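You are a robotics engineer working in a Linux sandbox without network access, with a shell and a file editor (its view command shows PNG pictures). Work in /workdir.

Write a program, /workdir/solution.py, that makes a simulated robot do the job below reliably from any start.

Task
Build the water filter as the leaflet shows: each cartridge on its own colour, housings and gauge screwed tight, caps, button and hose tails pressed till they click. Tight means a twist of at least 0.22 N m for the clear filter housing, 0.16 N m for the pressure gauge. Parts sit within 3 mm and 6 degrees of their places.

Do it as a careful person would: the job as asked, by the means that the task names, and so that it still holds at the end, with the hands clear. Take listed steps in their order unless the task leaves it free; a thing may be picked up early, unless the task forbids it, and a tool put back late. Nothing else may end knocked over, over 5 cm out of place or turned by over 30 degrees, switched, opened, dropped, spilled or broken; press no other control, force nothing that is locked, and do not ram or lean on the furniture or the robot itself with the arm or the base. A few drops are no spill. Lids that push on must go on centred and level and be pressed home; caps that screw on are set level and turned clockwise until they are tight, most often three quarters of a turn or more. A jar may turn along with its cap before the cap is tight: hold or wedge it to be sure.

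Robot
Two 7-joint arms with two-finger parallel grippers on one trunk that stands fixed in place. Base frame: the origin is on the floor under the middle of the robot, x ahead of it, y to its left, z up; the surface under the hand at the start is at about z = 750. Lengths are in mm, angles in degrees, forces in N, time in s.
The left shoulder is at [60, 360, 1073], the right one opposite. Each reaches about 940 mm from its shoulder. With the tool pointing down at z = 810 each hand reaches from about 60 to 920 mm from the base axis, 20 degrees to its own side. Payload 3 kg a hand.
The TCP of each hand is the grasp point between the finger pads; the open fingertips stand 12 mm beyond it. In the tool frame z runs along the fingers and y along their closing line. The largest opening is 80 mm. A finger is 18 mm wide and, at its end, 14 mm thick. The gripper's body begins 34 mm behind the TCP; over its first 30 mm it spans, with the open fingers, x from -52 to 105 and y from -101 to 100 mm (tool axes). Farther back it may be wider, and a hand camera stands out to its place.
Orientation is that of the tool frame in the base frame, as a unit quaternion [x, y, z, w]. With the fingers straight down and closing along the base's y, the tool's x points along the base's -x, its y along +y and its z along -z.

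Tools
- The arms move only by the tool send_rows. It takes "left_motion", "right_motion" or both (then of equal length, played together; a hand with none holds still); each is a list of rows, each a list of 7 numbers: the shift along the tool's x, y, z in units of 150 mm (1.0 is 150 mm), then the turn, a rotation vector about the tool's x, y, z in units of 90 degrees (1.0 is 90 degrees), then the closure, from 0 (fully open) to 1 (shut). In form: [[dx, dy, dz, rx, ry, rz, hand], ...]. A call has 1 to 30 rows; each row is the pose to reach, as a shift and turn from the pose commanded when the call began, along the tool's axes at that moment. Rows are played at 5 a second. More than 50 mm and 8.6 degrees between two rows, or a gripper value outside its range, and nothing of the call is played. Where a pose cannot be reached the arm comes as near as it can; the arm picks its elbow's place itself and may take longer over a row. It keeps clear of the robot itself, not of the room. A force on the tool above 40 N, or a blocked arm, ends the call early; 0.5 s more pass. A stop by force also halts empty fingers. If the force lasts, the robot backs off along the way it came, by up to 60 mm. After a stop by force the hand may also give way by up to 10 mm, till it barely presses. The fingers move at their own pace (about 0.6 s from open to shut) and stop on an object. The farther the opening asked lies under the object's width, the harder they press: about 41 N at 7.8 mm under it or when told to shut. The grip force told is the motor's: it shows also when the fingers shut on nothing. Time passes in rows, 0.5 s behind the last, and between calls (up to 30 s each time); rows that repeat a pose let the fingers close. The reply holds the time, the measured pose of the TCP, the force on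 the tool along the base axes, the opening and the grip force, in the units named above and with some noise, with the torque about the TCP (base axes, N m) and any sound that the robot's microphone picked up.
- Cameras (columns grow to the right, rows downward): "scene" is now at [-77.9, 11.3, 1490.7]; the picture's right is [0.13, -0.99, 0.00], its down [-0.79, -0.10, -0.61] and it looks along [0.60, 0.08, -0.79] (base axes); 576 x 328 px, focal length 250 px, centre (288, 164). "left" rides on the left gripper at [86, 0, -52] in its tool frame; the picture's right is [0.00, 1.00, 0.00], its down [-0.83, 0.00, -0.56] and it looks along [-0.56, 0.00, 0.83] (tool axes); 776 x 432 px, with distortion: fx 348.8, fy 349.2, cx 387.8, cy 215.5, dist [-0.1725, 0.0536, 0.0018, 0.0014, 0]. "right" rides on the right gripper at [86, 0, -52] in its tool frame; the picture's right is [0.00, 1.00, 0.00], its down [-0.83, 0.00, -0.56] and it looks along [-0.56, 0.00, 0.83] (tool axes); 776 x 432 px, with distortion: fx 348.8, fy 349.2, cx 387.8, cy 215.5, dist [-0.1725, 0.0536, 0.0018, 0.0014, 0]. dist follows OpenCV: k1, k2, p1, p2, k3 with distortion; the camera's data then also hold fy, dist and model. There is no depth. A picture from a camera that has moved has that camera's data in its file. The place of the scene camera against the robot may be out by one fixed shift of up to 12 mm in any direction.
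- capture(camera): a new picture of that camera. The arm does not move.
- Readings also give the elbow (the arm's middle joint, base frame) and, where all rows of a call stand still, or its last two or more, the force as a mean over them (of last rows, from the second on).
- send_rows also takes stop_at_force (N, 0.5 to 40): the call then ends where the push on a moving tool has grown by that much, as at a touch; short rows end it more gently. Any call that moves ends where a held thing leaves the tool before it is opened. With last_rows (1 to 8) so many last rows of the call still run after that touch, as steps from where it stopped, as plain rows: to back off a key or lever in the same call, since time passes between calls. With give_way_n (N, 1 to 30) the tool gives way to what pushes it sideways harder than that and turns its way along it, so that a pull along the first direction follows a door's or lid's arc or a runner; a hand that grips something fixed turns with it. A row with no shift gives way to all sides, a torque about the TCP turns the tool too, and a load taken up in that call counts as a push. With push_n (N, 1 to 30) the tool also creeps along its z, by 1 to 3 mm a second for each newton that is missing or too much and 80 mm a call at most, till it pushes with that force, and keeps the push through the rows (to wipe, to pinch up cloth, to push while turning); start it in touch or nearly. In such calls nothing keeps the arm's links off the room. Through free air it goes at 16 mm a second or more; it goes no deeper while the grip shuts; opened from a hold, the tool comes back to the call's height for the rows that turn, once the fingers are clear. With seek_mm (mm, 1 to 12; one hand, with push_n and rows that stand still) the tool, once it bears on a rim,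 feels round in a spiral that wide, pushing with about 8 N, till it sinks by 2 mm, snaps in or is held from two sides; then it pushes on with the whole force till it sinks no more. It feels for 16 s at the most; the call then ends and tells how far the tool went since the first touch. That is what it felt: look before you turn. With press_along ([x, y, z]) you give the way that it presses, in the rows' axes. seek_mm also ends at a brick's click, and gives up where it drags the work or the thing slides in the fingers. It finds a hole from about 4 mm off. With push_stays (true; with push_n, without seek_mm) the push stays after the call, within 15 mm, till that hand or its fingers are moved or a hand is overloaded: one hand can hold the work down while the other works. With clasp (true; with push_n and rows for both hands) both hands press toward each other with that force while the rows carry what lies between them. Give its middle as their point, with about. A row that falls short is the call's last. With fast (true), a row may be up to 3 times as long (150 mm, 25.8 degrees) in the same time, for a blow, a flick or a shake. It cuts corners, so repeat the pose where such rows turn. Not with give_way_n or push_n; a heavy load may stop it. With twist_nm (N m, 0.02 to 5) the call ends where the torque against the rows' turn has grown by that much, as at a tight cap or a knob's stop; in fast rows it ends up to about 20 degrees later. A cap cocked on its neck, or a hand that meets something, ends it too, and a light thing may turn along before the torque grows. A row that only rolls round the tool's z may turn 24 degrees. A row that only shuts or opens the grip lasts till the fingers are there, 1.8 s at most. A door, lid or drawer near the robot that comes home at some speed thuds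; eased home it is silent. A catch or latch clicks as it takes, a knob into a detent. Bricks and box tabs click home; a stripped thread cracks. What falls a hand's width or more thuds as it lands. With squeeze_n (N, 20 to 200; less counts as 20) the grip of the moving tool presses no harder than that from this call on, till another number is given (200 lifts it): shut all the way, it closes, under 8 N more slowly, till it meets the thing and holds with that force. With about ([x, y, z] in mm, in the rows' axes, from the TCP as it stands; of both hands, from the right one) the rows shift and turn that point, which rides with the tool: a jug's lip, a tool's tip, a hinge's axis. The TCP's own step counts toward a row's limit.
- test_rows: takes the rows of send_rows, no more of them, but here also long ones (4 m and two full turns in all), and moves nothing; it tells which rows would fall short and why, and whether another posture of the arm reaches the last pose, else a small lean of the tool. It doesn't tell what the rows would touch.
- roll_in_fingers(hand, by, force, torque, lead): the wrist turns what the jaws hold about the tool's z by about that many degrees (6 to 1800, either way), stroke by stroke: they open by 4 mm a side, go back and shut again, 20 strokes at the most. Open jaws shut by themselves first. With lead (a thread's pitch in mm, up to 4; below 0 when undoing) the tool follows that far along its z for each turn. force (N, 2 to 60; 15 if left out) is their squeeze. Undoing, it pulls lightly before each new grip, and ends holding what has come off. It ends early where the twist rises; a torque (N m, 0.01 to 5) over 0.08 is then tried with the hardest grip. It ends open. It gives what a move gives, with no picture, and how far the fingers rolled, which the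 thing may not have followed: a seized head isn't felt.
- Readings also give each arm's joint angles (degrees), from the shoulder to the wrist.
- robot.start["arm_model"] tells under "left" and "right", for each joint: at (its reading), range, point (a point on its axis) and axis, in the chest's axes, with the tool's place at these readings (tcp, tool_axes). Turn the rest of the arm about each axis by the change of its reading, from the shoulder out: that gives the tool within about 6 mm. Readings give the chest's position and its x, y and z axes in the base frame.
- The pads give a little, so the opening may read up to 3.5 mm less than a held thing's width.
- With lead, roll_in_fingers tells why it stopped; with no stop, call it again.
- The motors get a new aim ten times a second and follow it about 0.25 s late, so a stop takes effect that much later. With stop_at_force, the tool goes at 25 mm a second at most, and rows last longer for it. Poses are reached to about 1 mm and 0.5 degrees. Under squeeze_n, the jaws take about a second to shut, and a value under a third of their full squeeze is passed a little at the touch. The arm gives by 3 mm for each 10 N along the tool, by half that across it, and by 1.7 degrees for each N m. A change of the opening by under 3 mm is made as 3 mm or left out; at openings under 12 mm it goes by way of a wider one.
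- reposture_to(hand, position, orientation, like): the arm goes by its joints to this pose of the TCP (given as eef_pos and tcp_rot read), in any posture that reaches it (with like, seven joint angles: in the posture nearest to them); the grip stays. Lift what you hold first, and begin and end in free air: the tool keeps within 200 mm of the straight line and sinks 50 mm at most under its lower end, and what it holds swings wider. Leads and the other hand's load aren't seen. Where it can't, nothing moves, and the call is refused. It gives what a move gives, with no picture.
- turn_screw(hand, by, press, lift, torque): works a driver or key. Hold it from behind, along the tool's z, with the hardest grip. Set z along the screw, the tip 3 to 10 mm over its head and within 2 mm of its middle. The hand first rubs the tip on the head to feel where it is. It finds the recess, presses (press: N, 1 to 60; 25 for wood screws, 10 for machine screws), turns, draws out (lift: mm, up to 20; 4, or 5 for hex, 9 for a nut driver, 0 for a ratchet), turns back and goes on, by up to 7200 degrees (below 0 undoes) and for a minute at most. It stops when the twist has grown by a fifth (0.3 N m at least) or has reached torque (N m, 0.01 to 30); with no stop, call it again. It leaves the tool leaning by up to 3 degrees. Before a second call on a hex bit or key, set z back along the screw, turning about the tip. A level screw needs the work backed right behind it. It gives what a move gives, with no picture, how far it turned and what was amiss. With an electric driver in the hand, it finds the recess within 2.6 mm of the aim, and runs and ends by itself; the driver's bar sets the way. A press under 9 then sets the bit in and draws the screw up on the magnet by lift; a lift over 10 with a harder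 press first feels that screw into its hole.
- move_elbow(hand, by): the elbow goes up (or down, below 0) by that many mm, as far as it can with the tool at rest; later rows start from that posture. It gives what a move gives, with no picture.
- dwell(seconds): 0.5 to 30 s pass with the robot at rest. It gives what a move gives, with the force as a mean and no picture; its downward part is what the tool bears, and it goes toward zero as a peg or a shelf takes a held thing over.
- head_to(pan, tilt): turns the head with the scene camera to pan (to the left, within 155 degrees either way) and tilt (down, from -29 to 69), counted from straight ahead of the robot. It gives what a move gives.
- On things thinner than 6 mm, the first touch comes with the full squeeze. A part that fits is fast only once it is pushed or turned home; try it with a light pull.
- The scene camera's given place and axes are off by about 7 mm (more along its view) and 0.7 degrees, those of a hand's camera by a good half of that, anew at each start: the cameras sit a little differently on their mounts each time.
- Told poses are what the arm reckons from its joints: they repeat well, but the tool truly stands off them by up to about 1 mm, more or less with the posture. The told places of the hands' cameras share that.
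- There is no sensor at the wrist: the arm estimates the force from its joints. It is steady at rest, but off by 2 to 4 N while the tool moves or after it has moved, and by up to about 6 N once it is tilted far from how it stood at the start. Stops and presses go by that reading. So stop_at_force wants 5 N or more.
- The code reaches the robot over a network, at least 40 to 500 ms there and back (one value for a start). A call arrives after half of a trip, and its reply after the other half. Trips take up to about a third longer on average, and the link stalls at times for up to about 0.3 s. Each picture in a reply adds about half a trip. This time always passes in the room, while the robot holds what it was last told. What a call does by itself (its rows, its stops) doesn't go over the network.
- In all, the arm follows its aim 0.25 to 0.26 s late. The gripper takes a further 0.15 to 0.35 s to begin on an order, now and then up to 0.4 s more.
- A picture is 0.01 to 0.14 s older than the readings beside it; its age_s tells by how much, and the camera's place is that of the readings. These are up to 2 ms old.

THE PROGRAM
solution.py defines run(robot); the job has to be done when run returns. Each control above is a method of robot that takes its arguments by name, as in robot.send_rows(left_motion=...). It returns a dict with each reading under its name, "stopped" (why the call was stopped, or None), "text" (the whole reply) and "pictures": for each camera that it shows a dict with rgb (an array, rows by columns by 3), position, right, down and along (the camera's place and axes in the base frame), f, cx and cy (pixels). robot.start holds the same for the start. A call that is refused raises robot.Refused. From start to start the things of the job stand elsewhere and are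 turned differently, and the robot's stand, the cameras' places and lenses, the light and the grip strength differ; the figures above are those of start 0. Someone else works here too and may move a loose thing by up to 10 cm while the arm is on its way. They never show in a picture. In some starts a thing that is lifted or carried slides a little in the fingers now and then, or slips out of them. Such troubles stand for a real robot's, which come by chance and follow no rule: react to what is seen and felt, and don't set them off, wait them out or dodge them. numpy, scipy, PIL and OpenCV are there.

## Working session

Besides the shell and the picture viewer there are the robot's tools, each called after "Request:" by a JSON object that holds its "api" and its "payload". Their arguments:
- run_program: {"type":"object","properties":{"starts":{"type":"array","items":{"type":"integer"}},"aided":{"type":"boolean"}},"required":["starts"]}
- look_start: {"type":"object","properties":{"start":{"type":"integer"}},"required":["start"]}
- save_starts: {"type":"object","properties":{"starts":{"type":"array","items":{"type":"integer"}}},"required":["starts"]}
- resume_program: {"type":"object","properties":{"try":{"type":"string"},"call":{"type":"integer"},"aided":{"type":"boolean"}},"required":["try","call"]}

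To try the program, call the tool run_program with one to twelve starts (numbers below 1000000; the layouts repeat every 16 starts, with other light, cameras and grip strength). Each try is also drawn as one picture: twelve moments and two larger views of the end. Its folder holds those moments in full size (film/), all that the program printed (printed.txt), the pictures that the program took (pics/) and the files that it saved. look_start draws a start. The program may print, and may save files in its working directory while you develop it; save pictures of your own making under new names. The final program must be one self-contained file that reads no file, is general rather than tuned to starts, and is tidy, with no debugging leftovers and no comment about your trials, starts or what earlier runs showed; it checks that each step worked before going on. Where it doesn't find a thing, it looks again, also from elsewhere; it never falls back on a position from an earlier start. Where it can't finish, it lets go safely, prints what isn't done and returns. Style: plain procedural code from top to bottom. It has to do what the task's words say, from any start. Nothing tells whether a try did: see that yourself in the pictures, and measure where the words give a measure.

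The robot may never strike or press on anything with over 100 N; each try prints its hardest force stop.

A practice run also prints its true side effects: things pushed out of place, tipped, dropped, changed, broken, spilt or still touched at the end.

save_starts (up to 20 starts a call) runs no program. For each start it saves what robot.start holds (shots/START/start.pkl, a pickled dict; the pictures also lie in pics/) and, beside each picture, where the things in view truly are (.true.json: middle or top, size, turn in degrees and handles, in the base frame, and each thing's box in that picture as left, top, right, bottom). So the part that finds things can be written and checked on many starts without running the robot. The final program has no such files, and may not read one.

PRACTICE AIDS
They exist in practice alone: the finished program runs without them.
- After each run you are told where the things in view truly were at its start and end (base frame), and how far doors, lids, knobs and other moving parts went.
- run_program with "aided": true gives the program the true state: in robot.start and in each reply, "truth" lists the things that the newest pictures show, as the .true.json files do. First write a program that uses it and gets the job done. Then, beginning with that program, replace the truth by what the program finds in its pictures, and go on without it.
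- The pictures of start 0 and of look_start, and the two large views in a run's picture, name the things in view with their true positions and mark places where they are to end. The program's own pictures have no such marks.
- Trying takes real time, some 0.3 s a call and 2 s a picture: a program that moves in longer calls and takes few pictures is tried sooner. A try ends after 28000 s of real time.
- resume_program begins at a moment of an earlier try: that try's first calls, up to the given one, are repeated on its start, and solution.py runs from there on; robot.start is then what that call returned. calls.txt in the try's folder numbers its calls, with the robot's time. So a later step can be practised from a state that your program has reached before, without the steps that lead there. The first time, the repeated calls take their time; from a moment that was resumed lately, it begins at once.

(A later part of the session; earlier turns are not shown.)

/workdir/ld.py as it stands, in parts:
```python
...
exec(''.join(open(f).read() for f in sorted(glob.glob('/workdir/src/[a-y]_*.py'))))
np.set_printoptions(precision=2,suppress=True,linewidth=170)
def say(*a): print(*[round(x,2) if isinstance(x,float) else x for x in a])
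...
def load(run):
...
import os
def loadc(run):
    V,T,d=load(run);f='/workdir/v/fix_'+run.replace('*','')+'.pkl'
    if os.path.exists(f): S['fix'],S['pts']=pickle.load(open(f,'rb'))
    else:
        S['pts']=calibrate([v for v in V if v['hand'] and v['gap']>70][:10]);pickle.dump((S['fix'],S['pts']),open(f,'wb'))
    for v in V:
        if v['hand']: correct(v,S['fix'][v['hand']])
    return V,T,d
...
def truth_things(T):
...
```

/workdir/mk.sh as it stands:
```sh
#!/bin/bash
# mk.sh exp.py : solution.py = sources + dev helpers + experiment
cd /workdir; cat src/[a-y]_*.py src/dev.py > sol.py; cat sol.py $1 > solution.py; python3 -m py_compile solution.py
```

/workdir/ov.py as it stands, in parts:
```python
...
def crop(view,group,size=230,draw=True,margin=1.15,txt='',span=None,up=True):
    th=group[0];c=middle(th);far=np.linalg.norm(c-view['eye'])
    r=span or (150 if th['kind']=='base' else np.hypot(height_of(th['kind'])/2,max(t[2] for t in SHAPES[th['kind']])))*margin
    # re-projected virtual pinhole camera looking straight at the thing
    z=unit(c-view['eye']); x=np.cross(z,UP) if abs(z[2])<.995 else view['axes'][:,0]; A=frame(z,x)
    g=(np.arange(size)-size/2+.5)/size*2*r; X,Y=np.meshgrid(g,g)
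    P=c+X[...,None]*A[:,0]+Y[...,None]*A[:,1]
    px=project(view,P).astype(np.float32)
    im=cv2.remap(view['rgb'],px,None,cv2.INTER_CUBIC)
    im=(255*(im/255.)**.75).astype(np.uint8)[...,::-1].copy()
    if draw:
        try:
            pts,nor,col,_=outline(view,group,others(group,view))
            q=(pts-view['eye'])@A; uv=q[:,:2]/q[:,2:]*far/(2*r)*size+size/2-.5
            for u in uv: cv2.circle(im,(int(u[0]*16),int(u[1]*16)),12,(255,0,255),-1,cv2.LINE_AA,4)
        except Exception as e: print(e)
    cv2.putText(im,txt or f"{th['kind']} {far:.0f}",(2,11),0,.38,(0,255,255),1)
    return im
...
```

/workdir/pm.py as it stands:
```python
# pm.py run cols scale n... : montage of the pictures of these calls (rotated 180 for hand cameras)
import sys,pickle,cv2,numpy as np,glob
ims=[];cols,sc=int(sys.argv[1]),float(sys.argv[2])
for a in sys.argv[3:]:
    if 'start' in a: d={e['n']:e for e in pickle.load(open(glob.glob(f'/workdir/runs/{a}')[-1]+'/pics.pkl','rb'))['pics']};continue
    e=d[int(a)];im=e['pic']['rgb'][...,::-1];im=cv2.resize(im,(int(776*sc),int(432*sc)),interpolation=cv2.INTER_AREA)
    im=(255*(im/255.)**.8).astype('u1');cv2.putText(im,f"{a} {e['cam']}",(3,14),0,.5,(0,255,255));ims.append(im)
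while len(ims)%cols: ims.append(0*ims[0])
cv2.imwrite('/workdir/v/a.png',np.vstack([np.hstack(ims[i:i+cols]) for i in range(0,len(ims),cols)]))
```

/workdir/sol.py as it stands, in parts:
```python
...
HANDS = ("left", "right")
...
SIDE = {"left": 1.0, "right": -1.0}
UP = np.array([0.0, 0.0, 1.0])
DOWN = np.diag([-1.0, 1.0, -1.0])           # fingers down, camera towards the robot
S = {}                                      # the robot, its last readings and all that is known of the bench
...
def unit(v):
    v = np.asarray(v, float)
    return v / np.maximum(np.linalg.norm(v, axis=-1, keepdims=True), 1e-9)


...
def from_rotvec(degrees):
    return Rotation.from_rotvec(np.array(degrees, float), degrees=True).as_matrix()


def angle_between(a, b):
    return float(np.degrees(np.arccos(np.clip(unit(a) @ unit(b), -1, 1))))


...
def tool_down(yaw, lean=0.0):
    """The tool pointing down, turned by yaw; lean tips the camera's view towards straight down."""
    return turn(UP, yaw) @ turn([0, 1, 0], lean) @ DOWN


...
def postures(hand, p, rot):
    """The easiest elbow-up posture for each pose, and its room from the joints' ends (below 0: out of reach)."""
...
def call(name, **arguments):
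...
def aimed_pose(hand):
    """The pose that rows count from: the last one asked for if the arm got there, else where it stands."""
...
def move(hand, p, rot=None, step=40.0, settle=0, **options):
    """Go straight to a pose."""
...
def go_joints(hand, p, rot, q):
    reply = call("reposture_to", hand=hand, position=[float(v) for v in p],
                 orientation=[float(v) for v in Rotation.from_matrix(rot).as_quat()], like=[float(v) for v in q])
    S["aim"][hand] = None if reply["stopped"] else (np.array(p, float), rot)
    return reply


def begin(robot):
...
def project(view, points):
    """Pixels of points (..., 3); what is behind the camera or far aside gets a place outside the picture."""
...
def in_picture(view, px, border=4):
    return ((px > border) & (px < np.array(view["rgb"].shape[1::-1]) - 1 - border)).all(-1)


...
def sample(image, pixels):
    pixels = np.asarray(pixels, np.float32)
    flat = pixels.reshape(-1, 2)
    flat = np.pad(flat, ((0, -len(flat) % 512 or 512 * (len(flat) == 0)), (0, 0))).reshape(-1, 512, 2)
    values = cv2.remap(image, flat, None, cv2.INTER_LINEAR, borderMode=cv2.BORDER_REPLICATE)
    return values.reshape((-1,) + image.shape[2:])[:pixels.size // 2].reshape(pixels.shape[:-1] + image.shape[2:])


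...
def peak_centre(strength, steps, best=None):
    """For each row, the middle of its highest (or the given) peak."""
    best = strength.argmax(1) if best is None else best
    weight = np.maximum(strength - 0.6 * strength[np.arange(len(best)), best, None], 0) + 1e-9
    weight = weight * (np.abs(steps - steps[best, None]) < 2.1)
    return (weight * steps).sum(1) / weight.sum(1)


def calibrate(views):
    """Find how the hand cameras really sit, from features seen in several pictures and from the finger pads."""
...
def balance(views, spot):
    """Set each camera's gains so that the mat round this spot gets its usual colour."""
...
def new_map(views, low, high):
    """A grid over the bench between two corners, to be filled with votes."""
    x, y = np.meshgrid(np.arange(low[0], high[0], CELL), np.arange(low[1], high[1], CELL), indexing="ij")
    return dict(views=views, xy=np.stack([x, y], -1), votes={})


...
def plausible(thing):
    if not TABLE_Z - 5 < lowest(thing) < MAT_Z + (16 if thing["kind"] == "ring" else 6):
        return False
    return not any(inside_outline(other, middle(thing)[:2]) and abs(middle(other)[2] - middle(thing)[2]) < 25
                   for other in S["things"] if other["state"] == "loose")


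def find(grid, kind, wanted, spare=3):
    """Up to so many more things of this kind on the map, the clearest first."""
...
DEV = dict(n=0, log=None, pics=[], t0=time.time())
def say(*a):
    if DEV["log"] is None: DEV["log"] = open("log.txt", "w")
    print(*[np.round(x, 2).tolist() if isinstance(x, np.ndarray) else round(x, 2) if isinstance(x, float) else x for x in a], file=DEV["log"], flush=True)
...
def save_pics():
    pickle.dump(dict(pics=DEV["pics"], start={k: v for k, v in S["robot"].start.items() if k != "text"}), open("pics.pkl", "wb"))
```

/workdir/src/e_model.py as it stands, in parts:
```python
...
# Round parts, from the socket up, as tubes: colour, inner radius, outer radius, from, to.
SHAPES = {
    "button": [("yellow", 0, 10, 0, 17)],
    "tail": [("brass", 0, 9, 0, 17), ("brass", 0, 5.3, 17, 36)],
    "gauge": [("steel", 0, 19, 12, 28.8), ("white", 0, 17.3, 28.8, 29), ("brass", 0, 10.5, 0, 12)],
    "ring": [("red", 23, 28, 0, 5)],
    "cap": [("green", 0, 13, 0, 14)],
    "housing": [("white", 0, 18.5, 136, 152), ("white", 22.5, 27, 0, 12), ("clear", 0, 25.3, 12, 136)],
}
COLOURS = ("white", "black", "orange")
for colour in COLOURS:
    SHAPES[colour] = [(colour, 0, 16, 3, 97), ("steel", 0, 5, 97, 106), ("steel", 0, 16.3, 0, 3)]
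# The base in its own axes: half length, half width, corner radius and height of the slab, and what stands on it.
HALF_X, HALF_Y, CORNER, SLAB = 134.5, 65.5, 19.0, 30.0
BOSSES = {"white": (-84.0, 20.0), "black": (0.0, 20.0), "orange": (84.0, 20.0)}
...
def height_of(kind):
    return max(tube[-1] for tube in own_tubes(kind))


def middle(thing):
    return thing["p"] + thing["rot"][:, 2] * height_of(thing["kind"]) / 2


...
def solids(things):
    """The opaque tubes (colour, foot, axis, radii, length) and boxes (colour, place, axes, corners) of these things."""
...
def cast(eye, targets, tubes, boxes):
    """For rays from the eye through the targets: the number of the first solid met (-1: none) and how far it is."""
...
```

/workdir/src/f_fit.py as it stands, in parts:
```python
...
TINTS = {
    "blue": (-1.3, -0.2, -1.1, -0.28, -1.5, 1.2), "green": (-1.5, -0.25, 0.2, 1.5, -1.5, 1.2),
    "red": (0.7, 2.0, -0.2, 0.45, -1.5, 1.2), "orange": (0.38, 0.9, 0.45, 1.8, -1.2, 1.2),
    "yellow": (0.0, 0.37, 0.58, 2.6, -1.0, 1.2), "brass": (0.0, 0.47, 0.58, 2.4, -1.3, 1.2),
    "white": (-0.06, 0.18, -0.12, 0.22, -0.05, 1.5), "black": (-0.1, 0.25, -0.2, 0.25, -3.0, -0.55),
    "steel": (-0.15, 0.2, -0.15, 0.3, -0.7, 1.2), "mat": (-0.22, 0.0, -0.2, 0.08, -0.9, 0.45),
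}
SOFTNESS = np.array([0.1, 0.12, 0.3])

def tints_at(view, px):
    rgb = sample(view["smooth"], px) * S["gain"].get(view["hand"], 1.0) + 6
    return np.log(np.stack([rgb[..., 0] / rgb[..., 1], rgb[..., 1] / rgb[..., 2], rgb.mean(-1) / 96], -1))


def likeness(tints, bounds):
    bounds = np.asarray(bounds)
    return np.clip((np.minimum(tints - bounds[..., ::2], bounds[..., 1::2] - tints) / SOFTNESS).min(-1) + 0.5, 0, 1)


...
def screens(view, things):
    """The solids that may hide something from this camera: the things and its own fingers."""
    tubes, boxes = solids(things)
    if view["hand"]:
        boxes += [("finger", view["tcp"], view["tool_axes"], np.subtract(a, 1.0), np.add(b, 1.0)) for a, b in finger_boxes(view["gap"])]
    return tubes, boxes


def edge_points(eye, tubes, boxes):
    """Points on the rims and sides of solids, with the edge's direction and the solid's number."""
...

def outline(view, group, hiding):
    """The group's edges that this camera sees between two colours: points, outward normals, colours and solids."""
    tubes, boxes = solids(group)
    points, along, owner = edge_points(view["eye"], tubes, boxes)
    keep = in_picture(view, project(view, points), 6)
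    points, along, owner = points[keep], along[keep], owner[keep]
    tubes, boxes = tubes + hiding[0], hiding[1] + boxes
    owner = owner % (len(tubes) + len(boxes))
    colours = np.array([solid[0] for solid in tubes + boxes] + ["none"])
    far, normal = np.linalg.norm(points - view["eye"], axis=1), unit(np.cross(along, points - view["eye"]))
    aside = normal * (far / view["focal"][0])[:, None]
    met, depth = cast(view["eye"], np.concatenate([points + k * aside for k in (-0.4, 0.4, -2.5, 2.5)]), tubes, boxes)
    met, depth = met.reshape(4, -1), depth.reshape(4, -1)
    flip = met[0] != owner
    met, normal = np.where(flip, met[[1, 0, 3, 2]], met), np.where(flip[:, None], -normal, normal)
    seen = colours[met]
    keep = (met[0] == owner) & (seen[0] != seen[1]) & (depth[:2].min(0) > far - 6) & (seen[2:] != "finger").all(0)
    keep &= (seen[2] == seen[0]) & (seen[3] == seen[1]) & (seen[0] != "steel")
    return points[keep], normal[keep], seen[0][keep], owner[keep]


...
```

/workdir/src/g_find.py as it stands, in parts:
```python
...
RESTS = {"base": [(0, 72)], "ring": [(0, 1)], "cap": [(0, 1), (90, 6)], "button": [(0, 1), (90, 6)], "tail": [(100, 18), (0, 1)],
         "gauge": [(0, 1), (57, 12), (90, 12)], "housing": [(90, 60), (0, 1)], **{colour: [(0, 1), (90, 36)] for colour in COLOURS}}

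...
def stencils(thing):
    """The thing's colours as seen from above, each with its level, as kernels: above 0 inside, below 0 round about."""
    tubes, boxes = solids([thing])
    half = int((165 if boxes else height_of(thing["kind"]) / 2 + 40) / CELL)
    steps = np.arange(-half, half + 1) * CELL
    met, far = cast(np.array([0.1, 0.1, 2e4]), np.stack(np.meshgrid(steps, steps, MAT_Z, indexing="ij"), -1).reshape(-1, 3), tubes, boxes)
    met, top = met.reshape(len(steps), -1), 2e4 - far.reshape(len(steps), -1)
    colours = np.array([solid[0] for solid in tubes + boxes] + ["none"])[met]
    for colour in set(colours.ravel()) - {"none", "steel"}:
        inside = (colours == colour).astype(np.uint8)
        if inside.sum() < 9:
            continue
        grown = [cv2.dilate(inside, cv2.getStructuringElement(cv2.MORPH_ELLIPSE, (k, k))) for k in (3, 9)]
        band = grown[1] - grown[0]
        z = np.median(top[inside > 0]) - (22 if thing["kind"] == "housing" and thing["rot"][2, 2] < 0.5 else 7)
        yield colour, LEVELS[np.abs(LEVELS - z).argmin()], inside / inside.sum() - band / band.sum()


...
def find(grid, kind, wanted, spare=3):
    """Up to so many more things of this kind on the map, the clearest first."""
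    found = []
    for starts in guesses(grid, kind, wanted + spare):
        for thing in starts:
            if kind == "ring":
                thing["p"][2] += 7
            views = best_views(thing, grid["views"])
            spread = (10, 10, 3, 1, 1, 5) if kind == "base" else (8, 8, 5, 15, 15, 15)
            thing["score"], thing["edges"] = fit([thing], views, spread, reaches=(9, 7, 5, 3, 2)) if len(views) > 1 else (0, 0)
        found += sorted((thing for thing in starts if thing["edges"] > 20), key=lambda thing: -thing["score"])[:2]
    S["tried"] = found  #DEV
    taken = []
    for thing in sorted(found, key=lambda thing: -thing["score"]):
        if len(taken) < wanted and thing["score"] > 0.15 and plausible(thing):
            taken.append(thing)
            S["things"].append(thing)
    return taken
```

View /workdir/v/a.png

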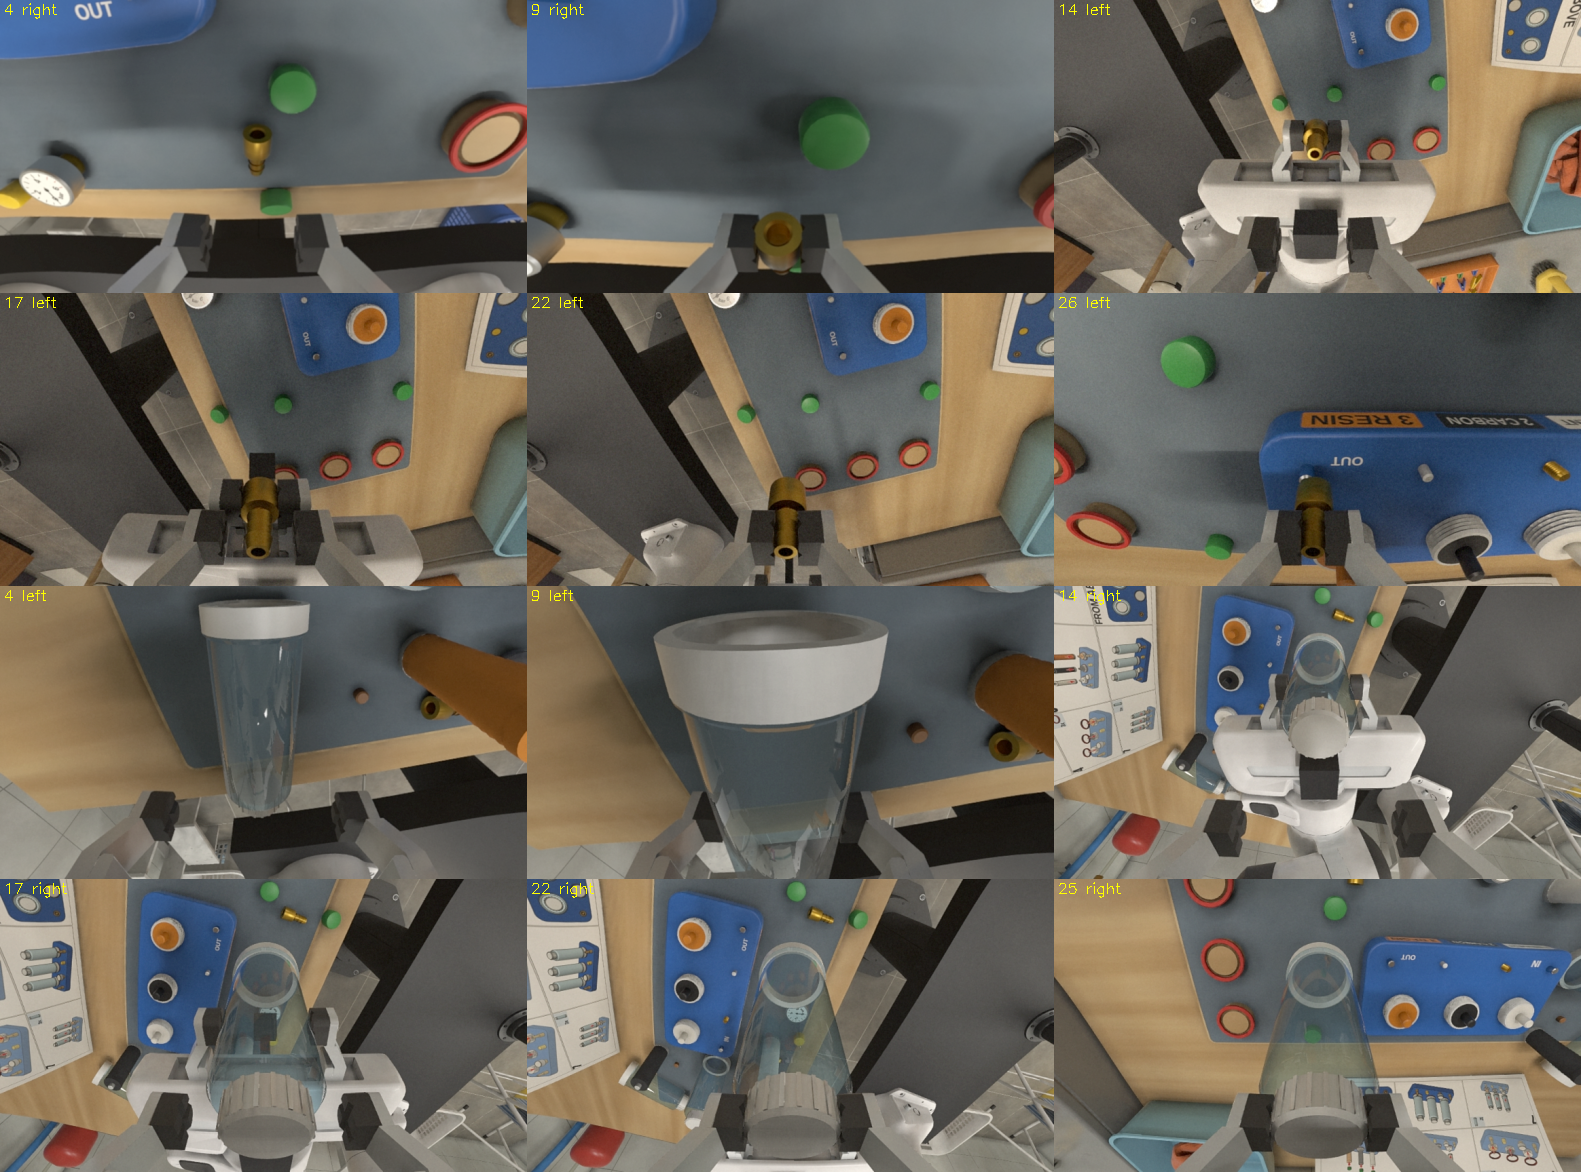

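```bash
cd /workdir; python3 - <<'EOF'
import re
s=open('src/e_model.py').read()
a=s.index('SHAPES = {'); b=s.index('# The base in its own axes')
s=s[:a]+'''SHAPES = {
    "button": [("yellow", 0, 10, 0.2, 17), ("hole", 0, 4, 0, 0.2)],
    "tail": [("brass", 0, 9, 0.2, 17), ("brass", 0, 5.2, 17, 31), ("brass", 0, 4.3, 31, 36), ("hole", 0, 4.3, 0, 0.2)],
    "gauge": [("steel", 0, 19, 12, 28.5), ("white", 0, 18.3, 28.5, 29), ("brass", 0, 10.5, 0, 12)],
    "ring": [("red", 23, 28, 0, 5)],
    "cap": [("green", 0, 13, 0.2, 14), ("hole", 0, 5, 0, 0.2)],
    "housing": [("pale", 0, 18.5, 136, 152), ("pale", 22.5, 27, 0, 12), ("clear", 0, 27, 12, 136)],
    "pin": [("wood", 0, 4.5, 0, 8)],
}
COLOURS = ("white", "black", "orange")
for colour in COLOURS:
    SHAPES[colour] = [(colour, 0, 16, 7, 99), ("steel", 0, 5, 99, 106), ("steel", 0, 16.5, 0, 7)]
'''+s[b:]
open('src/e_model.py','w').write(s)
s=open('src/f_fit.py').read()
s=s.replace('''    "steel": (-0.15, 0.2, -0.15, 0.3, -0.7, 1.2), "mat": (-0.22, 0.0, -0.2, 0.08, -0.9, 0.45),
''','''    "steel": (-0.15, 0.2, -0.15, 0.3, -0.7, 1.2), "mat": (-0.22, 0.0, -0.2, 0.08, -0.9, 0.45),
    "pale": (-0.13, 0.18, -0.13, 0.22, 0.05, 1.5), "wood": (0.1, 0.6, 0.15, 0.7, -1.0, 1.0), "hole": (-2, 2, -2, 3, -3.0, -0.6),
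''')
a=s.index('def outline(')
s=s[:a]+'''def outline(view, thing, hiding):
    """The thing's edges that this camera sees: points, outward normals, colours, and which of them are mere shading."""
    tubes, boxes = solids([thing])
    points, along, owner = edge_points(view["eye"], tubes, boxes)
    keep = in_picture(view, project(view, points), 6)
    points, along, owner = points[keep], along[keep], owner[keep]
    tubes, boxes = tubes + hiding[0], hiding[1] + boxes
    owner = owner % (len(tubes) + len(boxes))
    colours = np.array([solid[0] for solid in tubes + boxes] + ["none"])
    far, normal = np.linalg.norm(points - view["eye"], axis=1), unit(np.cross(along, points - view["eye"]))
    aside = normal * (far / view["focal"][0])[:, None]
    met, depth = cast(view["eye"], np.concatenate([points + k * aside for k in (-0.4, 0.4, -2.5, 2.5)]), tubes, boxes)
    met, depth = met.reshape(4, -1), depth.reshape(4, -1)
    flip = met[0] != owner
    met, normal = np.where(flip, met[[1, 0, 3, 2]], met), np.where(flip[:, None], -normal, normal)
    seen, hidden = colours[met], far - depth[:2].min(0)
    crease = (met == owner).all(0) & (hidden < 1.5) & (thing["kind"] not in ("base", "ring"))
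    keep = (met[0] == owner) & (seen[0] != seen[1]) & (hidden < 6) & (seen[2] == seen[0]) & (seen[2:] != "finger").all(0) | crease
    return points[keep], normal[keep], seen[0][keep], (crease | (seen[0] == "steel"))[keep]


def measure(view, points, normal, colours, shading, reach):
    """For each edge point: how far out (mm) the picture has the edge, px per mm there, and how well it shows (0 to 1)."""
    px = project(view, points)
    out = project(view, points + normal) - px
    scale, steps = np.linalg.norm(out, axis=1), np.arange(-reach - 2, reach + 2.1, 0.5)
    line_px = px[:, None] + (out / scale[:, None])[:, None] * steps[:, None]
    like = likeness(tints_at(view, line_px), np.array([TINTS[c] for c in colours])[:, None])
    rgb = sample(view["smooth"], line_px)
    slope = np.linalg.norm(rgb[:, 5:-3] - rgb[:, 3:-5], axis=-1)
    contrast = np.linalg.norm(rgb[:, 6:-2] - rgb[:, 2:-6], axis=-1) / (np.linalg.norm(rgb[:, 4:-4], axis=-1) + 20)
    beyond = np.where(shading[:, None], np.where(colours[:, None] == "steel", 0.7, like[:, 8:]), 1.15 - like[:, 8:])
    worth = np.minimum(contrast, 0.25) * 4 * (0.15 + like[:, :-8]) * beyond / 1.32
    steps, rows = steps[4:-4], np.arange(len(px))
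    best = (worth * np.exp(-0.5 * (steps / reach) ** 2) * (slope + 1) ** 0.3).argmax(1)
    best = np.where(np.abs(steps - steps[best, None]) < 1.1, slope, 0).argmax(1)
    return peak_centre(slope, steps, best) / scale, scale, worth[rows, best]


def others(thing, view):
    """The solids in front of which or behind which the thing may lie in this view."""
    span = lambda one: np.degrees((height_of(one["kind"]) / 2 + (125 if one["kind"] == "base" else 30))
                                  / np.linalg.norm(middle(one) - view["eye"]))
    return screens(view, [other for other in S["things"] if other is not thing and span(other) + span(thing)
                          > angle_between(middle(other) - view["eye"], middle(thing) - view["eye"])])


def displace(thing, pivot, shift, rot):
    thing["p"], thing["rot"] = pivot + shift + rot @ (thing["p"] - pivot), rot @ thing["rot"]


def fit(thing, views, spread, axes=np.eye(3), reaches=(8, 5, 3, 2, 2)):
    """Move the thing so that its edges lie on the pictures' edges. The spread (mm and degrees, in these axes) tells
    how far it may be from where it is thought to be. Notes the share of its outline that was found, and the evidence."""
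    hiding, whole = [others(thing, view) for view in views], np.zeros(6)
    both = np.kron(np.eye(2), axes)
    prior = both @ np.diag(np.array(spread, float) ** -2) @ both.T
    thing.update(score=0.0, evidence=0.0)
    for reach in reaches:
        pivot, rows = middle(thing), [np.zeros((0, 9))]
        for view, screen in zip(views, hiding):
            points, normal, colours, shading = outline(view, thing, screen)
            if len(points):
                out, scale, worth = measure(view, points, normal, colours, shading, reach)
                jac = np.hstack([normal, np.radians(np.cross(points - pivot, normal))])
                rows.append(np.column_stack([jac * scale[:, None], out * scale, worth, shading]))
        rows, step = np.concatenate(rows), np.zeros(6)
        jac, miss, worth, clear = rows[:, :6], rows[:, 6], rows[:, 7], rows[:, 8] == 0
        if clear.sum() < 6:
            return thing
        for width in (1.0, 0.6, 0.4, 0.3):
            weight = worth / (1 + ((miss - jac @ step) / (width * reach)) ** 2) ** 2
            step = np.linalg.solve(jac.T @ (jac * weight[:, None]) + prior, jac.T @ (weight * miss) - prior @ whole)
        displace(thing, pivot, step[:3], from_rotvec(step[3:]))
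        whole += step
    found = worth * np.exp(-0.5 * (miss - jac @ step) ** 2)
    thing.update(score=float(found[clear].mean()), evidence=float((found - np.where(clear, 0.3, 0.12)).sum()))
    return thing
'''
open('src/f_fit.py','w').write(s)
s=open('src/g_find.py').read()
s=s.replace('''            thing["score"], thing["edges"] = fit([thing], views, spread, reaches=(9, 7, 5, 3, 2)) if len(views) > 1 else (0, 0)
        found += sorted((thing for thing in starts if thing["edges"] > 20), key=lambda thing: -thing["score"])[:2]
''','''            if len(views) > 1:
                found.append(fit(thing, views, spread, reaches=(9, 7, 5, 3, 2)))
''').replace('sorted(found, key=lambda thing: -thing["score"])','sorted(found, key=lambda thing: -thing["evidence"])').replace('thing["score"] > 0.15','thing["evidence"] > 0')
s=s.replace('''"gauge": [(0, 1)''','''"pin": [(0, 1)], "gauge": [(0, 1)''').replace('inside.sum() < 9','inside.sum() < 5').replace('{"none", "steel"}','{"none", "steel", "hole"}')
open('src/g_find.py','w').write(s)
s=open('ov.py').read()
s=s.replace('outline(view,group,others(group,view))','outline(view,th,others(th,view))').replace('pts,nor,col,_=','pts,nor,col,sh=').replace('for u in uv: cv2.circle(im,(int(u[0]*16),int(u[1]*16)),12,(255,0,255)','for u,k in zip(uv,sh): cv2.circle(im,(int(u[0]*16),int(u[1]*16)),12,(255,255,0) if k else (255,0,255)')
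open('ov.py','w').write(s)
EOF
cat > e5.py <<'EOF'
CAM=np.array([86.4,0,-52.1]); AL=np.array([-.5622,0,.827])
def goto(h,p,R,mm=2):
    q,m=postures(h,p,R)
    if m[0]<mm: say('unreach',h,p,m[0]); return False
    try: go_joints(h,np.array(p,float),R,q[0])
    except Trouble as e: say(e); return False
    return True
def lk(h,t,yaw,lean,d):
    R=tool_down(yaw,lean); p=np.array(t)-R@(CAM+AL*d)
    if goto(h,p,R): call('capture',camera=h)
def run(robot):
    begin(robot); rng=np.random.default_rng(int(os.getcwd().split('start')[-1]))
    T=robot.start['truth']
    for h in HANDS: goto(h,[300,520*SIDE[h],1120],DOWN)
    for h in HANDS:
        s=SIDE[h]
        for x,y,yaw,lean,d in ((420,490,0,24,390),(400,250,80,12,380),(500,110,-20,20,360),(450,40,-60,0,400),(640,130,30,10,400),(680,430,10,12,400),(540,360,-100,24,370)):
            lk(h,[x,y*s,757],yaw*s,lean,d)
        goto(h,[300,520*s,1120],DOWN)
    T={(t['name'],tuple(t['centre'])):t for e in DEV['pics'] for t in e['truth']}
    T=[t for t in T.values() if any(w in t['name'] for w in('base','hous','seal','cartr','tail','button','gauge','end cap'))]
    tall=[np.array(t['centre']) for t in T if 'hous' in t['name'] and t['centre'][2]>820]
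    for h in HANDS:
        L=[t for t in T if (t['centre'][1]>60)==(h=='left') and t['centre'][0]<690]
        L.sort(key=lambda t:rng.random()-('base' in t['name'])-.3*('gauge' in t['name'])-(3<t['tilt']<80)+.3*('ring' in t['name']))
        L=L[:5];L.sort(key=lambda t:t['centre'][1]); high=False
        for t in L:
            for yaw in (rng.uniform(-90,-30),rng.uniform(20,70)):
                p=np.array(t['centre'])+[0,0,100]; p[2]=max(p[2],965 if tall else 905)
                R=tool_down(yaw*SIDE[h]); p-=R[:,0]*(86-(p[2]+52-t['centre'][2])*.6)
                if postures(h,p,R)[1][0]<10: continue
                if not high: goto(h,p+[0,0,90],R); high=True
                move(h,p,R,settle=1); call('capture',camera=h)
        move(h,aimed_pose(h)[0]+[0,0,100]); goto(h,[300,520*SIDE[h],1120],DOWN)
    save_pics()
    call('head_to',pan=150,tilt=-20)
    for h in HANDS: goto(h,[250,620*SIDE[h],1200],tool_down(90*SIDE[h],-40))
EOF
./mk.sh e5.py
```

```text
(no output)
```

Request:
{"api": "run_program", "payload": {"starts": [96,97,98,100,102,103,109,111], "aided": true}}

```text
start 96: the program ran to its end; ended at 131 s after 69 calls; force stops 0; side effects: none; picture: runs/017_start96/film.png
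truly, at the start (base frame, mm): blue filter base middle [564.0, 43.0, 790.0], turned 95.0 degrees; red sealing ring middle [398.0, -250.0, 772.0], turned -90.0 degrees; white sediment cartridge middle [423.0, 427.0, 810.0], turned 132.0 degrees; red sealing ring middle [490.0, -250.0, 772.0], turned -90.0 degrees; black carbon cartridge middle [601.0, 307.0, 810.0], turned -173.0 degrees; red sealing ring middle [582.0, -250.0, 772.0], turned -90.0 degrees; orange resin cartridge middle [418.0, 19.0, 810.0], turned 58.0 degrees; brass hose tail middle [434.0, -84.0, 766.0], turned -46.0 degrees; brass hose tail middle [333.0, -34.0, 761.0], turned -178.0 degrees; yellow air vent button middle [386.0, 319.0, 766.0], turned 132.0 degrees; pressure gauge middle [337.0, -332.0, 766.0], turned 172.0 degrees; green end cap middle [493.0, -142.0, 764.0], turned -58.0 degrees; green end cap middle [367.0, -102.0, 764.0], turned 37.0 degrees; green end cap middle [663.0, -138.0, 757.0], turned 153.0 degrees; clear filter housing middle [354.0, 384.0, 784.0], turned -15.0 degrees; clear filter housing middle [374.0, 119.0, 784.0], turned -124.0 degrees
truly, at the end (base frame, mm): white sediment cartridge middle [423.0, 427.0, 810.0], turned 132.0 degrees; black carbon cartridge middle [601.0, 307.0, 810.0], turned -173.0 degrees; clear filter housing middle [354.0, 384.0, 784.0], turned -15.0 degrees; clear filter housing middle [571.0, 432.0, 784.0], turned -15.0 degrees

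start 97: the program ran to its end; ended at 168 s after 81 calls; force stops 0; side effects: none; picture: runs/017_start97/film.png
truly, at the start (base frame, mm): blue filter base middle [698.0, 3.0, 789.0], turned 87.0 degrees; red sealing ring middle [486.0, -343.0, 772.0], turned -91.0 degrees; white sediment cartridge middle [571.0, 193.0, 810.0], turned -9.0 degrees; red sealing ring middle [578.0, -345.0, 772.0], turned -91.0 degrees; black carbon cartridge middle [701.0, 192.0, 810.0], turned 42.0 degrees; red sealing ring middle [670.0, -347.0, 772.0], turned -91.0 degrees; orange resin cartridge middle [449.0, 211.0, 810.0], turned 144.0 degrees; brass hose tail middle [580.0, 72.0, 766.0], turned 59.0 degrees; brass hose tail middle [503.0, 10.0, 766.0], turned 149.0 degrees; yellow air vent button middle [519.0, -194.0, 766.0], turned -16.0 degrees; pressure gauge middle [506.0, -74.0, 772.0], turned 164.0 degrees; green end cap middle [436.0, 78.0, 763.0], turned 64.0 degrees; green end cap middle [587.0, -209.0, 764.0], turned 21.0 degrees; green end cap middle [692.0, -191.0, 764.0], turned -113.0 degrees; clear filter housing middle [469.0, 345.0, 783.0], turned -10.0 degrees; clear filter housing middle [583.0, 326.0, 784.0], turned 104.0 degrees
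truly, at the end (base frame, mm): white sediment cartridge middle [571.0, 193.0, 810.0], turned -9.0 degrees; black carbon cartridge middle [701.0, 192.0, 810.0], turned 42.0 degrees; clear filter housing middle [469.0, 345.0, 783.0], turned -10.0 degrees; clear filter housing middle [583.0, 326.0, 784.0], turned 104.0 degrees; clear filter housing middle [686.0, 319.0, 784.0], turned 171.0 degrees

start 98: the program ran to its end; ended at 136 s after 77 calls; force stops 0; side effects: none; picture: runs/017_start98/film.png
truly, at the start (base frame, mm): blue filter base middle [525.0, 12.0, 790.0], turned -91.0 degrees; red sealing ring middle [390.0, -297.0, 772.0], turned -91.0 degrees; white sediment cartridge middle [540.0, 351.0, 810.0], turned -83.0 degrees; red sealing ring middle [482.0, -298.0, 772.0], turned -91.0 degrees; black carbon cartridge middle [653.0, 174.0, 803.0], turned 50.0 degrees; red sealing ring middle [574.0, -298.0, 772.0], turned -91.0 degrees; orange resin cartridge middle [540.0, 202.0, 810.0], turned 25.0 degrees; brass hose tail middle [359.0, 280.0, 766.0], turned 53.0 degrees; brass hose tail middle [417.0, -134.0, 766.0], turned 47.0 degrees; yellow air vent button middle [431.0, 170.0, 766.0], turned 169.0 degrees; pressure gauge middle [414.0, -57.0, 772.0], turned -146.0 degrees; green end cap middle [336.0, -21.0, 763.0], turned 94.0 degrees; green end cap middle [443.0, -177.0, 764.0], turned 54.0 degrees; green end cap middle [660.0, -206.0, 757.0], turned -16.0 degrees; clear filter housing middle [362.0, 72.0, 784.0], turned 55.0 degrees; clear filter housing middle [455.0, 357.0, 784.0], turned -17.0 degrees
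truly, at the end (base frame, mm): blue filter base middle [525.0, 12.0, 790.0], turned -91.0 degrees; white sediment cartridge middle [540.0, 351.0, 810.0], turned -83.0 degrees; black carbon cartridge middle [653.0, 174.0, 803.0], turned 50.0 degrees; orange resin cartridge middle [540.0, 202.0, 810.0], turned 25.0 degrees; brass hose tail middle [359.0, 280.0, 766.0], turned 53.0 degrees; clear filter housing middle [455.0, 357.0, 784.0], turned -17.0 degrees; clear filter housing middle [580.0, 422.0, 782.0], turned 143.0 degrees

start 100: the program ran to its end; ended at 117 s after 73 calls; force stops 0; side effects: none; picture: runs/017_start100/film.png
truly, at the start (base frame, mm): blue filter base middle [530.0, 110.0, 790.0], turned -90.0 degrees; red sealing ring middle [398.0, -200.0, 772.0], turned -90.0 degrees; white sediment cartridge middle [497.0, 548.0, 766.0], turned -5.0 degrees; red sealing ring middle [490.0, -200.0, 772.0], turned -90.0 degrees; black carbon cartridge middle [703.0, 412.0, 767.0], turned -84.0 degrees; red sealing ring middle [582.0, -200.0, 772.0], turned -90.0 degrees; orange resin cartridge middle [407.0, 9.0, 810.0], turned -169.0 degrees; brass hose tail middle [461.0, -53.0, 766.0], turned -86.0 degrees; pressure gauge middle [351.0, 78.0, 772.0], turned -135.0 degrees; green end cap middle [413.0, -55.0, 764.0], turned -162.0 degrees; green end cap middle [332.0, -16.0, 757.0], turned 157.0 degrees; green end cap middle [668.0, -181.0, 757.0], turned -5.0 degrees; clear filter housing middle [327.0, 614.0, 777.0], turned -79.0 degrees; clear filter housing middle [325.0, 219.0, 781.0], turned -127.0 degrees; clear filter housing middle [597.0, 467.0, 784.0], turned -105.0 degrees; water filter leaflet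 middle [790.0, 110.0, 883.0], turned -90.0 degrees
truly, at the end (base frame, mm): blue filter base middle [530.0, 110.0, 790.0], turned -90.0 degrees; white sediment cartridge middle [497.0, 548.0, 766.0], turned -5.0 degrees; black carbon cartridge middle [703.0, 412.0, 767.0], turned -84.0 degrees; orange resin cartridge middle [407.0, 9.0, 810.0], turned -169.0 degrees; brass hose tail middle [405.0, 115.0, 766.0], turned 29.0 degrees; yellow air vent button middle [335.0, 376.0, 758.0], turned 143.0 degrees; pressure gauge middle [351.0, 78.0, 772.0], turned -135.0 degrees; green end cap middle [413.0, -55.0, 764.0], turned -162.0 degrees; clear filter housing middle [327.0, 614.0, 777.0], turned -79.0 degrees; clear filter housing middle [325.0, 219.0, 781.0], turned -127.0 degrees; clear filter housing middle [597.0, 467.0, 784.0], turned -105.0 degrees
truly, parts that move: clothes peg jaw turns from 0 (shut) to 18 (open) degrees: -0 at the start, -0 to -0 on the way, -0 at the end

start 102: the program ran to its end; ended at 157 s after 81 calls; force stops 0; side effects: none; picture: runs/017_start102/film.png
truly, at the start (base frame, mm): blue filter base middle [680.0, 60.0, 790.0], turned -90.0 degrees; red sealing ring middle [548.0, -250.0, 772.0], turned -90.0 degrees; white sediment cartridge middle [565.0, 217.0, 810.0], turned 163.0 degrees; red sealing ring middle [640.0, -250.0, 772.0], turned -90.0 degrees; black carbon cartridge middle [803.0, 290.0, 803.0], turned -12.0 degrees; red sealing ring middle [732.0, -250.0, 772.0], turned -90.0 degrees; orange resin cartridge middle [558.0, 305.0, 810.0], turned -145.0 degrees; brass hose tail middle [605.0, -140.0, 766.0], turned -17.0 degrees; brass hose tail middle [512.0, 204.0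, 766.0], turned -18.0 degrees; yellow air vent button middle [485.0, -118.0, 762.0], turned 35.0 degrees; pressure gauge middle [532.0, 52.0, 772.0], turned 72.0 degrees; green end cap middle [552.0, -8.0, 764.0], turned -151.0 degrees; green end cap middle [572.0, -85.0, 764.0], turned 38.0 degrees; green end cap middle [716.0, -118.0, 764.0], turned -79.0 degrees; clear filter housing middle [641.0, 265.0, 833.0], turned -173.0 degrees; clear filter housing middle [536.0, 134.0, 785.0], turned -55.0 degrees
truly, at the end (base frame, mm): blue filter base middle [680.0, 60.0, 790.0], turned -90.0 degrees; white sediment cartridge middle [565.0, 217.0, 810.0], turned 163.0 degrees; black carbon cartridge middle [803.0, 290.0, 803.0], turned -12.0 degrees; orange resin cartridge middle [558.0, 305.0, 810.0], turned -145.0 degrees; brass hose tail middle [512.0, 204.0, 766.0], turned -18.0 degrees; clear filter housing middle [641.0, 265.0, 833.0], turned -173.0 degrees; clear filter housing middle [536.0, 134.0, 785.0], turned -55.0 degrees; clear filter housing middle [853.0, 370.0, 777.0], turned -49.0 degrees
truly, parts that move: tumble dryer water tank slides from 0 (shut) to 200 (open) mm: 0 at the start, 0 to 0 on the way, 0 at the end

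start 103: the program ran to its end; ended at 169 s after 75 calls; force stops 0; side effects: none; picture: runs/017_start103/film.png
truly, at the start (base frame, mm): blue filter base middle [530.0, 10.0, 790.0], turned -90.0 degrees; red sealing ring middle [398.0, -300.0, 772.0], turned -90.0 degrees; white sediment cartridge middle [541.0, 197.0, 810.0], turned 154.0 degrees; red sealing ring middle [490.0, -300.0, 772.0], turned -90.0 degrees; black carbon cartridge middle [613.0, 224.0, 810.0], turned -163.0 degrees; red sealing ring middle [582.0, -300.0, 772.0], turned -90.0 degrees; orange resin cartridge middle [503.0, 294.0, 810.0], turned -145.0 degrees; brass hose tail middle [360.0, 256.0, 766.0], turned -177.0 degrees; brass hose tail middle [418.0, 215.0, 766.0], turned -45.0 degrees; yellow air vent button middle [326.0, 83.0, 760.0], turned -84.0 degrees; pressure gauge middle [415.0, -9.0, 772.0], turned 50.0 degrees; green end cap middle [372.0, -96.0, 764.0], turned -49.0 degrees; green end cap middle [508.0, -154.0, 764.0], turned 71.0 degrees; green end cap middle [663.0, -236.0, 757.0], turned 101.0 degrees; clear filter housing middle [396.0, 393.0, 783.0], turned 36.0 degrees; clear filter housing middle [411.0, 79.0, 785.0], turned -152.0 degrees
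truly, at the end (base frame, mm): blue filter base middle [530.0, 10.0, 790.0], turned -90.0 degrees; white sediment cartridge middle [541.0, 197.0, 810.0], turned 154.0 degrees; black carbon cartridge middle [613.0, 224.0, 810.0], turned -163.0 degrees; orange resin cartridge middle [503.0, 294.0, 810.0], turned -145.0 degrees; brass hose tail middle [418.0, 215.0, 766.0], turned -45.0 degrees; clear filter housing middle [396.0, 393.0, 783.0], turned 36.0 degrees; clear filter housing middle [641.0, 399.0, 777.0], turned 150.0 degrees

start 109: the program ran to its end; ended at 150 s after 67 calls; force stops 0; side effects: none; picture: runs/017_start109/film.png
truly, at the start (base frame, mm): blue filter base middle [499.0, -47.0, 790.0], turned -73.0 degrees; red sealing ring middle [348.0, -350.0, 772.0], turned -90.0 degrees; white sediment cartridge middle [398.0, 217.0, 810.0], turned 180.0 degrees; red sealing ring middle [440.0, -350.0, 772.0], turned -90.0 degrees; black carbon cartridge middle [497.0, 395.0, 767.0], turned 179.0 degrees; red sealing ring middle [532.0, -350.0, 772.0], turned -90.0 degrees; orange resin cartridge middle [314.0, -109.0, 810.0], turned 37.0 degrees; brass hose tail middle [293.0, 214.0, 764.0], turned -174.0 degrees; pressure gauge middle [412.0, -229.0, 772.0], turned -7.0 degrees; green end cap middle [487.0, -228.0, 764.0], turned 119.0 degrees; green end cap middle [280.0, -38.0, 757.0], turned -143.0 degrees; green end cap middle [610.0, -250.0, 757.0], turned 158.0 degrees; clear filter housing middle [310.0, 286.0, 784.0], turned 55.0 degrees; clear filter housing middle [347.0, 104.0, 784.0], turned 102.0 degrees; clear filter housing middle [519.0, 206.0, 785.0], turned -54.0 degrees; water filter leaflet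 middle [778.0, -43.0, 883.0], turned -83.0 degrees
truly, at the end (base frame, mm): blue filter base middle [499.0, -47.0, 790.0], turned -73.0 degrees; white sediment cartridge middle [398.0, 217.0, 810.0], turned 180.0 degrees; black carbon cartridge middle [497.0, 395.0, 767.0], turned 179.0 degrees; brass hose tail middle [293.0, 214.0, 764.0], turned -174.0 degrees; clear filter housing middle [310.0, 286.0, 784.0], turned 55.0 degrees; clear filter housing middle [347.0, 104.0, 784.0], turned 102.0 degrees; clear filter housing middle [519.0, 206.0, 785.0], turned -54.0 degrees
truly, parts that move: clothes peg jaw turns from 0 (shut) to 18 (open) degrees: -0 at the start, -0 to -0 on the way, -0 at the end

start 111: the program ran to its end; ended at 109 s after 67 calls; force stops 0; side effects: none; picture: runs/017_start111/film.png
truly, at the start (base frame, mm): blue filter base middle [528.0, -99.0, 790.0], turned -1.0 degrees; red sealing ring middle [392.0, -388.0, 772.0], turned -90.0 degrees; white sediment cartridge middle [349.0, 15.0, 810.0], turned 104.0 degrees; red sealing ring middle [484.0, -388.0, 772.0], turned -90.0 degrees; black carbon cartridge middle [553.0, 160.0, 810.0], turned 22.0 degrees; red sealing ring middle [576.0, -389.0, 772.0], turned -90.0 degrees; orange resin cartridge middle [527.0, 255.0, 810.0], turned -168.0 degrees; brass hose tail middle [425.0, 214.0, 766.0], turned -18.0 degrees; brass hose tail middle [409.0, 88.0, 766.0], turned -65.0 degrees; yellow air vent button middle [526.0, -269.0, 766.0], turned 68.0 degrees; pressure gauge middle [345.0, 191.0, 772.0], turned -115.0 degrees; green end cap middle [373.0, -222.0, 764.0], turned -168.0 degrees; green end cap middle [484.0, -244.0, 764.0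], turned -171.0 degrees; green end cap middle [654.0, -385.0, 757.0], turned 56.0 degrees; clear filter housing middle [356.0, 266.0, 784.0], turned -60.0 degrees; clear filter housing middle [453.0, 275.0, 833.0], turned -179.0 degrees
truly, at the end (base frame, mm): black carbon cartridge middle [553.0, 160.0, 810.0], turned 22.0 degrees; orange resin cartridge middle [527.0, 255.0, 810.0], turned -168.0 degrees; brass hose tail middle [425.0, 214.0, 766.0], turned -18.0 degrees; clear filter housing middle [356.0, 266.0, 784.0], turned -60.0 degrees; clear filter housing middle [453.0, 275.0, 833.0], turned -179.0 degrees; clear filter housing middle [564.0, 319.0, 777.0], turned 175.0 degrees
```

```bash
cd /workdir
python3 - <<'EOF'
s=open('ld.py').read()
s=s.replace("S['pts']=calibrate([v for v in V if v['hand'] and v['gap']>70][:10])","S['pts']=calibrate(survey_of(run,V))")
s=s.replace("def loadc(run):","def survey_of(run,V): return [v for v in V if v['hand'] and v['gap']>70][:10 if run[:3]=='006' else 14]\ndef loadc(run):")
s+='''
NEW=[f'017_start{n}' for n in (96,97,98,100,102,103,109,111)]
OLD=[f'006_start{n}' for n in range(48,64)]
def loadt(run):
    V,T,d=loadc(run);S['things'],S['gain']=pickle.load(open(f'/workdir/v/things_{run}.pkl','rb'));return V,T,d
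def tilt(t): return angle_between(t['rot'][:,2],UP)
def true_of(g,TT):
    c=[t for t in TT if t['kind']==g['kind']]
    return min(c,key=lambda t:np.linalg.norm(np.array(t['t']['centre'])-middle(g)))['t'] if c else None
def pmap(f,L):
    import multiprocessing as mp
    with mp.Pool(2) as p: return p.map(f,L,1)
'''
s="import os;os.environ['OMP_NUM_THREADS']=os.environ['OPENBLAS_NUM_THREADS']='1'\n"+s.replace("np.set_printoptions","cv2.setNumThreads(0);np.set_printoptions")
open('ld.py','w').write(s)
EOF
cat > t11.py <<'EOF'
from ld import *
COUNT=dict(base=1,ring=3,cap=3,orange=1,black=1,housing=3,white=1,button=1,gauge=1,tail=2,pin=3)
def detect(run):
    V,T,d=loadc(run);TT=truth_things(T);out=''
    H=survey_of(run,V)
    b=[t for t in TT if t['kind']=='base'][0]
    t0=time.time()
    balance(H,np.array([b['p'][0]-40,50,757.]))
    grid=new_map(H,(235,-520),(930,700)); rows=[]
    for k,n in COUNT.items():
        t1=time.time();got=find(grid,k,n)
        rest=[(t['evidence'],t['score']) for t in S['tried'] if all(np.linalg.norm(middle(t)-middle(g))>15 for g in got) and plausible(t)]
        s=''
        for g in got:
            t=true_of(g,TT); s+=f" | {g['score']:.2f}/{g['evidence']:.0f}"
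            if t:
                e=middle(g)-t['centre'];dt=tilt(g)-t['tilt']
                if np.abs(e).max()>TOL or abs(dt)>4*TOL: s+=f" BAD {middle(g).round(0)} e{e.round(1)} t{tilt(g):.0f}/{t['tilt']}"
                if np.abs(e).max()<20: rows.append((k,*e,dt,g['score'],g['evidence']))
        nx=max(rest+[(0,0)]); rows.append(('next '+k,0,0,0,0,nx[1],nx[0]))
        if 'BAD' in s or (len(got)<n and k!='pin') or VERB>1: out+=f"{run[-3:]} {k} {len(got)}/{n}{s} next {nx[1]:.2f}/{nx[0]:.0f} {time.time()-t1:.1f}s\n"
    print(out,end='',flush=True)
    pickle.dump((S['things'],S['gain']),open(f'v/things_{run}.pkl','wb'))
    return rows,time.time()-t0
if __name__=='__main__':
    VERB=int(sys.argv[1]);TOL=float(sys.argv[2])
    runs=sum([NEW if a=='new' else OLD if a=='old' else [r for r in NEW+OLD if r.endswith('t'+a)] for a in sys.argv[3:]],[])
    res=pmap(detect,runs);R=sum([r[0] for r in res],[]);print('time',np.mean([r[1] for r in res]))
    for k in COUNT:
        a=np.array([r[1:] for r in R if r[0]==k]);nx=np.array([r[1:] for r in R if r[0]=='next '+k])
        if len(a): print(k,len(a),'med',np.median(a,0),'mad',1.5*np.median(np.abs(a-np.median(a,0)),0)[:4],'min',a.min(0)[4:],'next',nx.max(0)[4:])
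EOF
timeout 570 python3 t11.py 1 4 new
```

```text
t96 housing 3/3 | 0.57/106 BAD [572. 433. 784.] e[217.6  48.9   0.4] t88/90 | 0.51/98 | 0.39/41 next 0.00/0 3.5s
100 housing 2/3 | 0.43/46 | 0.32/6 BAD [718. -23. 776.] e[ 392.9 -242.1   -5. ] t89/99 next 0.00/0 3.0s
102 housing 2/3 | 0.45/57 | 0.49/54 next 0.00/0 3.5s
102 white 0/1 next 0.00/0 2.2s
103 housing 2/3 | 0.55/96 | 0.52/82 BAD [641. 398. 777.] e[245.    4.9  -5.9] t90/96 next 0.00/0 3.8s
109 housing 2/3 | 0.61/151 | 0.54/90 next 0.00/0 3.5s
111 housing 3/3 | 0.48/86 | 0.49/58 | 0.41/51 BAD [565. 318. 779.] e[112.   42.7 -54.3] t90/0 next 0.00/0 3.5s
time 31.11175301671028
base 8 med [  0.3    0.27   0.8    1.54   0.65 357.11] mad [0.48 0.23 0.9  0.87] min [  0.56 273.53] next [0 0]
ring 24 med [ -0.39  -0.09   0.88   6.72   0.74 134.8 ] mad [0.52 0.35 0.56 0.95] min [ 0.65 99.95] next [0 0]
cap 24 med [ 0.3  -0.06 -1.17  2.5   0.72 58.84] mad [0.61 0.4  0.64 1.28] min [ 0.51 29.93] next [0.33 2.21]
orange 8 med [  0.17   0.18   0.01   0.21   0.82 114.32] mad [0.73 0.65 0.56 0.13] min [ 0.73 84.78] next [0 0]
black 8 med [ -0.08   0.09  -0.5    0.43   0.78 112.85] mad [0.89 0.93 0.36 0.21] min [ 0.63 77.98] next [0.44 6.88]
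housing 16 med [-1.04  0.13  0.48  0.4   0.49 82.12] mad [1.04 0.81 1.15 1.6 ] min [ 0.39 41.25] next [0 0]
white 7 med [-0.34 -0.34  0.13  0.62  0.63 74.44] mad [1.61 0.88 0.7  0.37] min [ 0.47 53.76] next [0 0]
button 8 med [ 0.34  0.14 -1.08  3.1   0.77 54.05] mad [0.93 0.43 0.76 0.67] min [ 0.55 38.06] next [ 0.52 22.82]
gauge 8 med [-0.44 -0.28 -2.58  2.82  0.6  37.11] mad [0.51 0.67 1.73 2.1 ] min [ 0.43 21.01] next [0.48 9.07]
tail 16 med [ 0.16  0.   -0.88 -0.93  0.55 49.39] mad [0.75 0.92 1.22 1.85] min [ 0.46 32.5 ] next [0.3  0.55]
```

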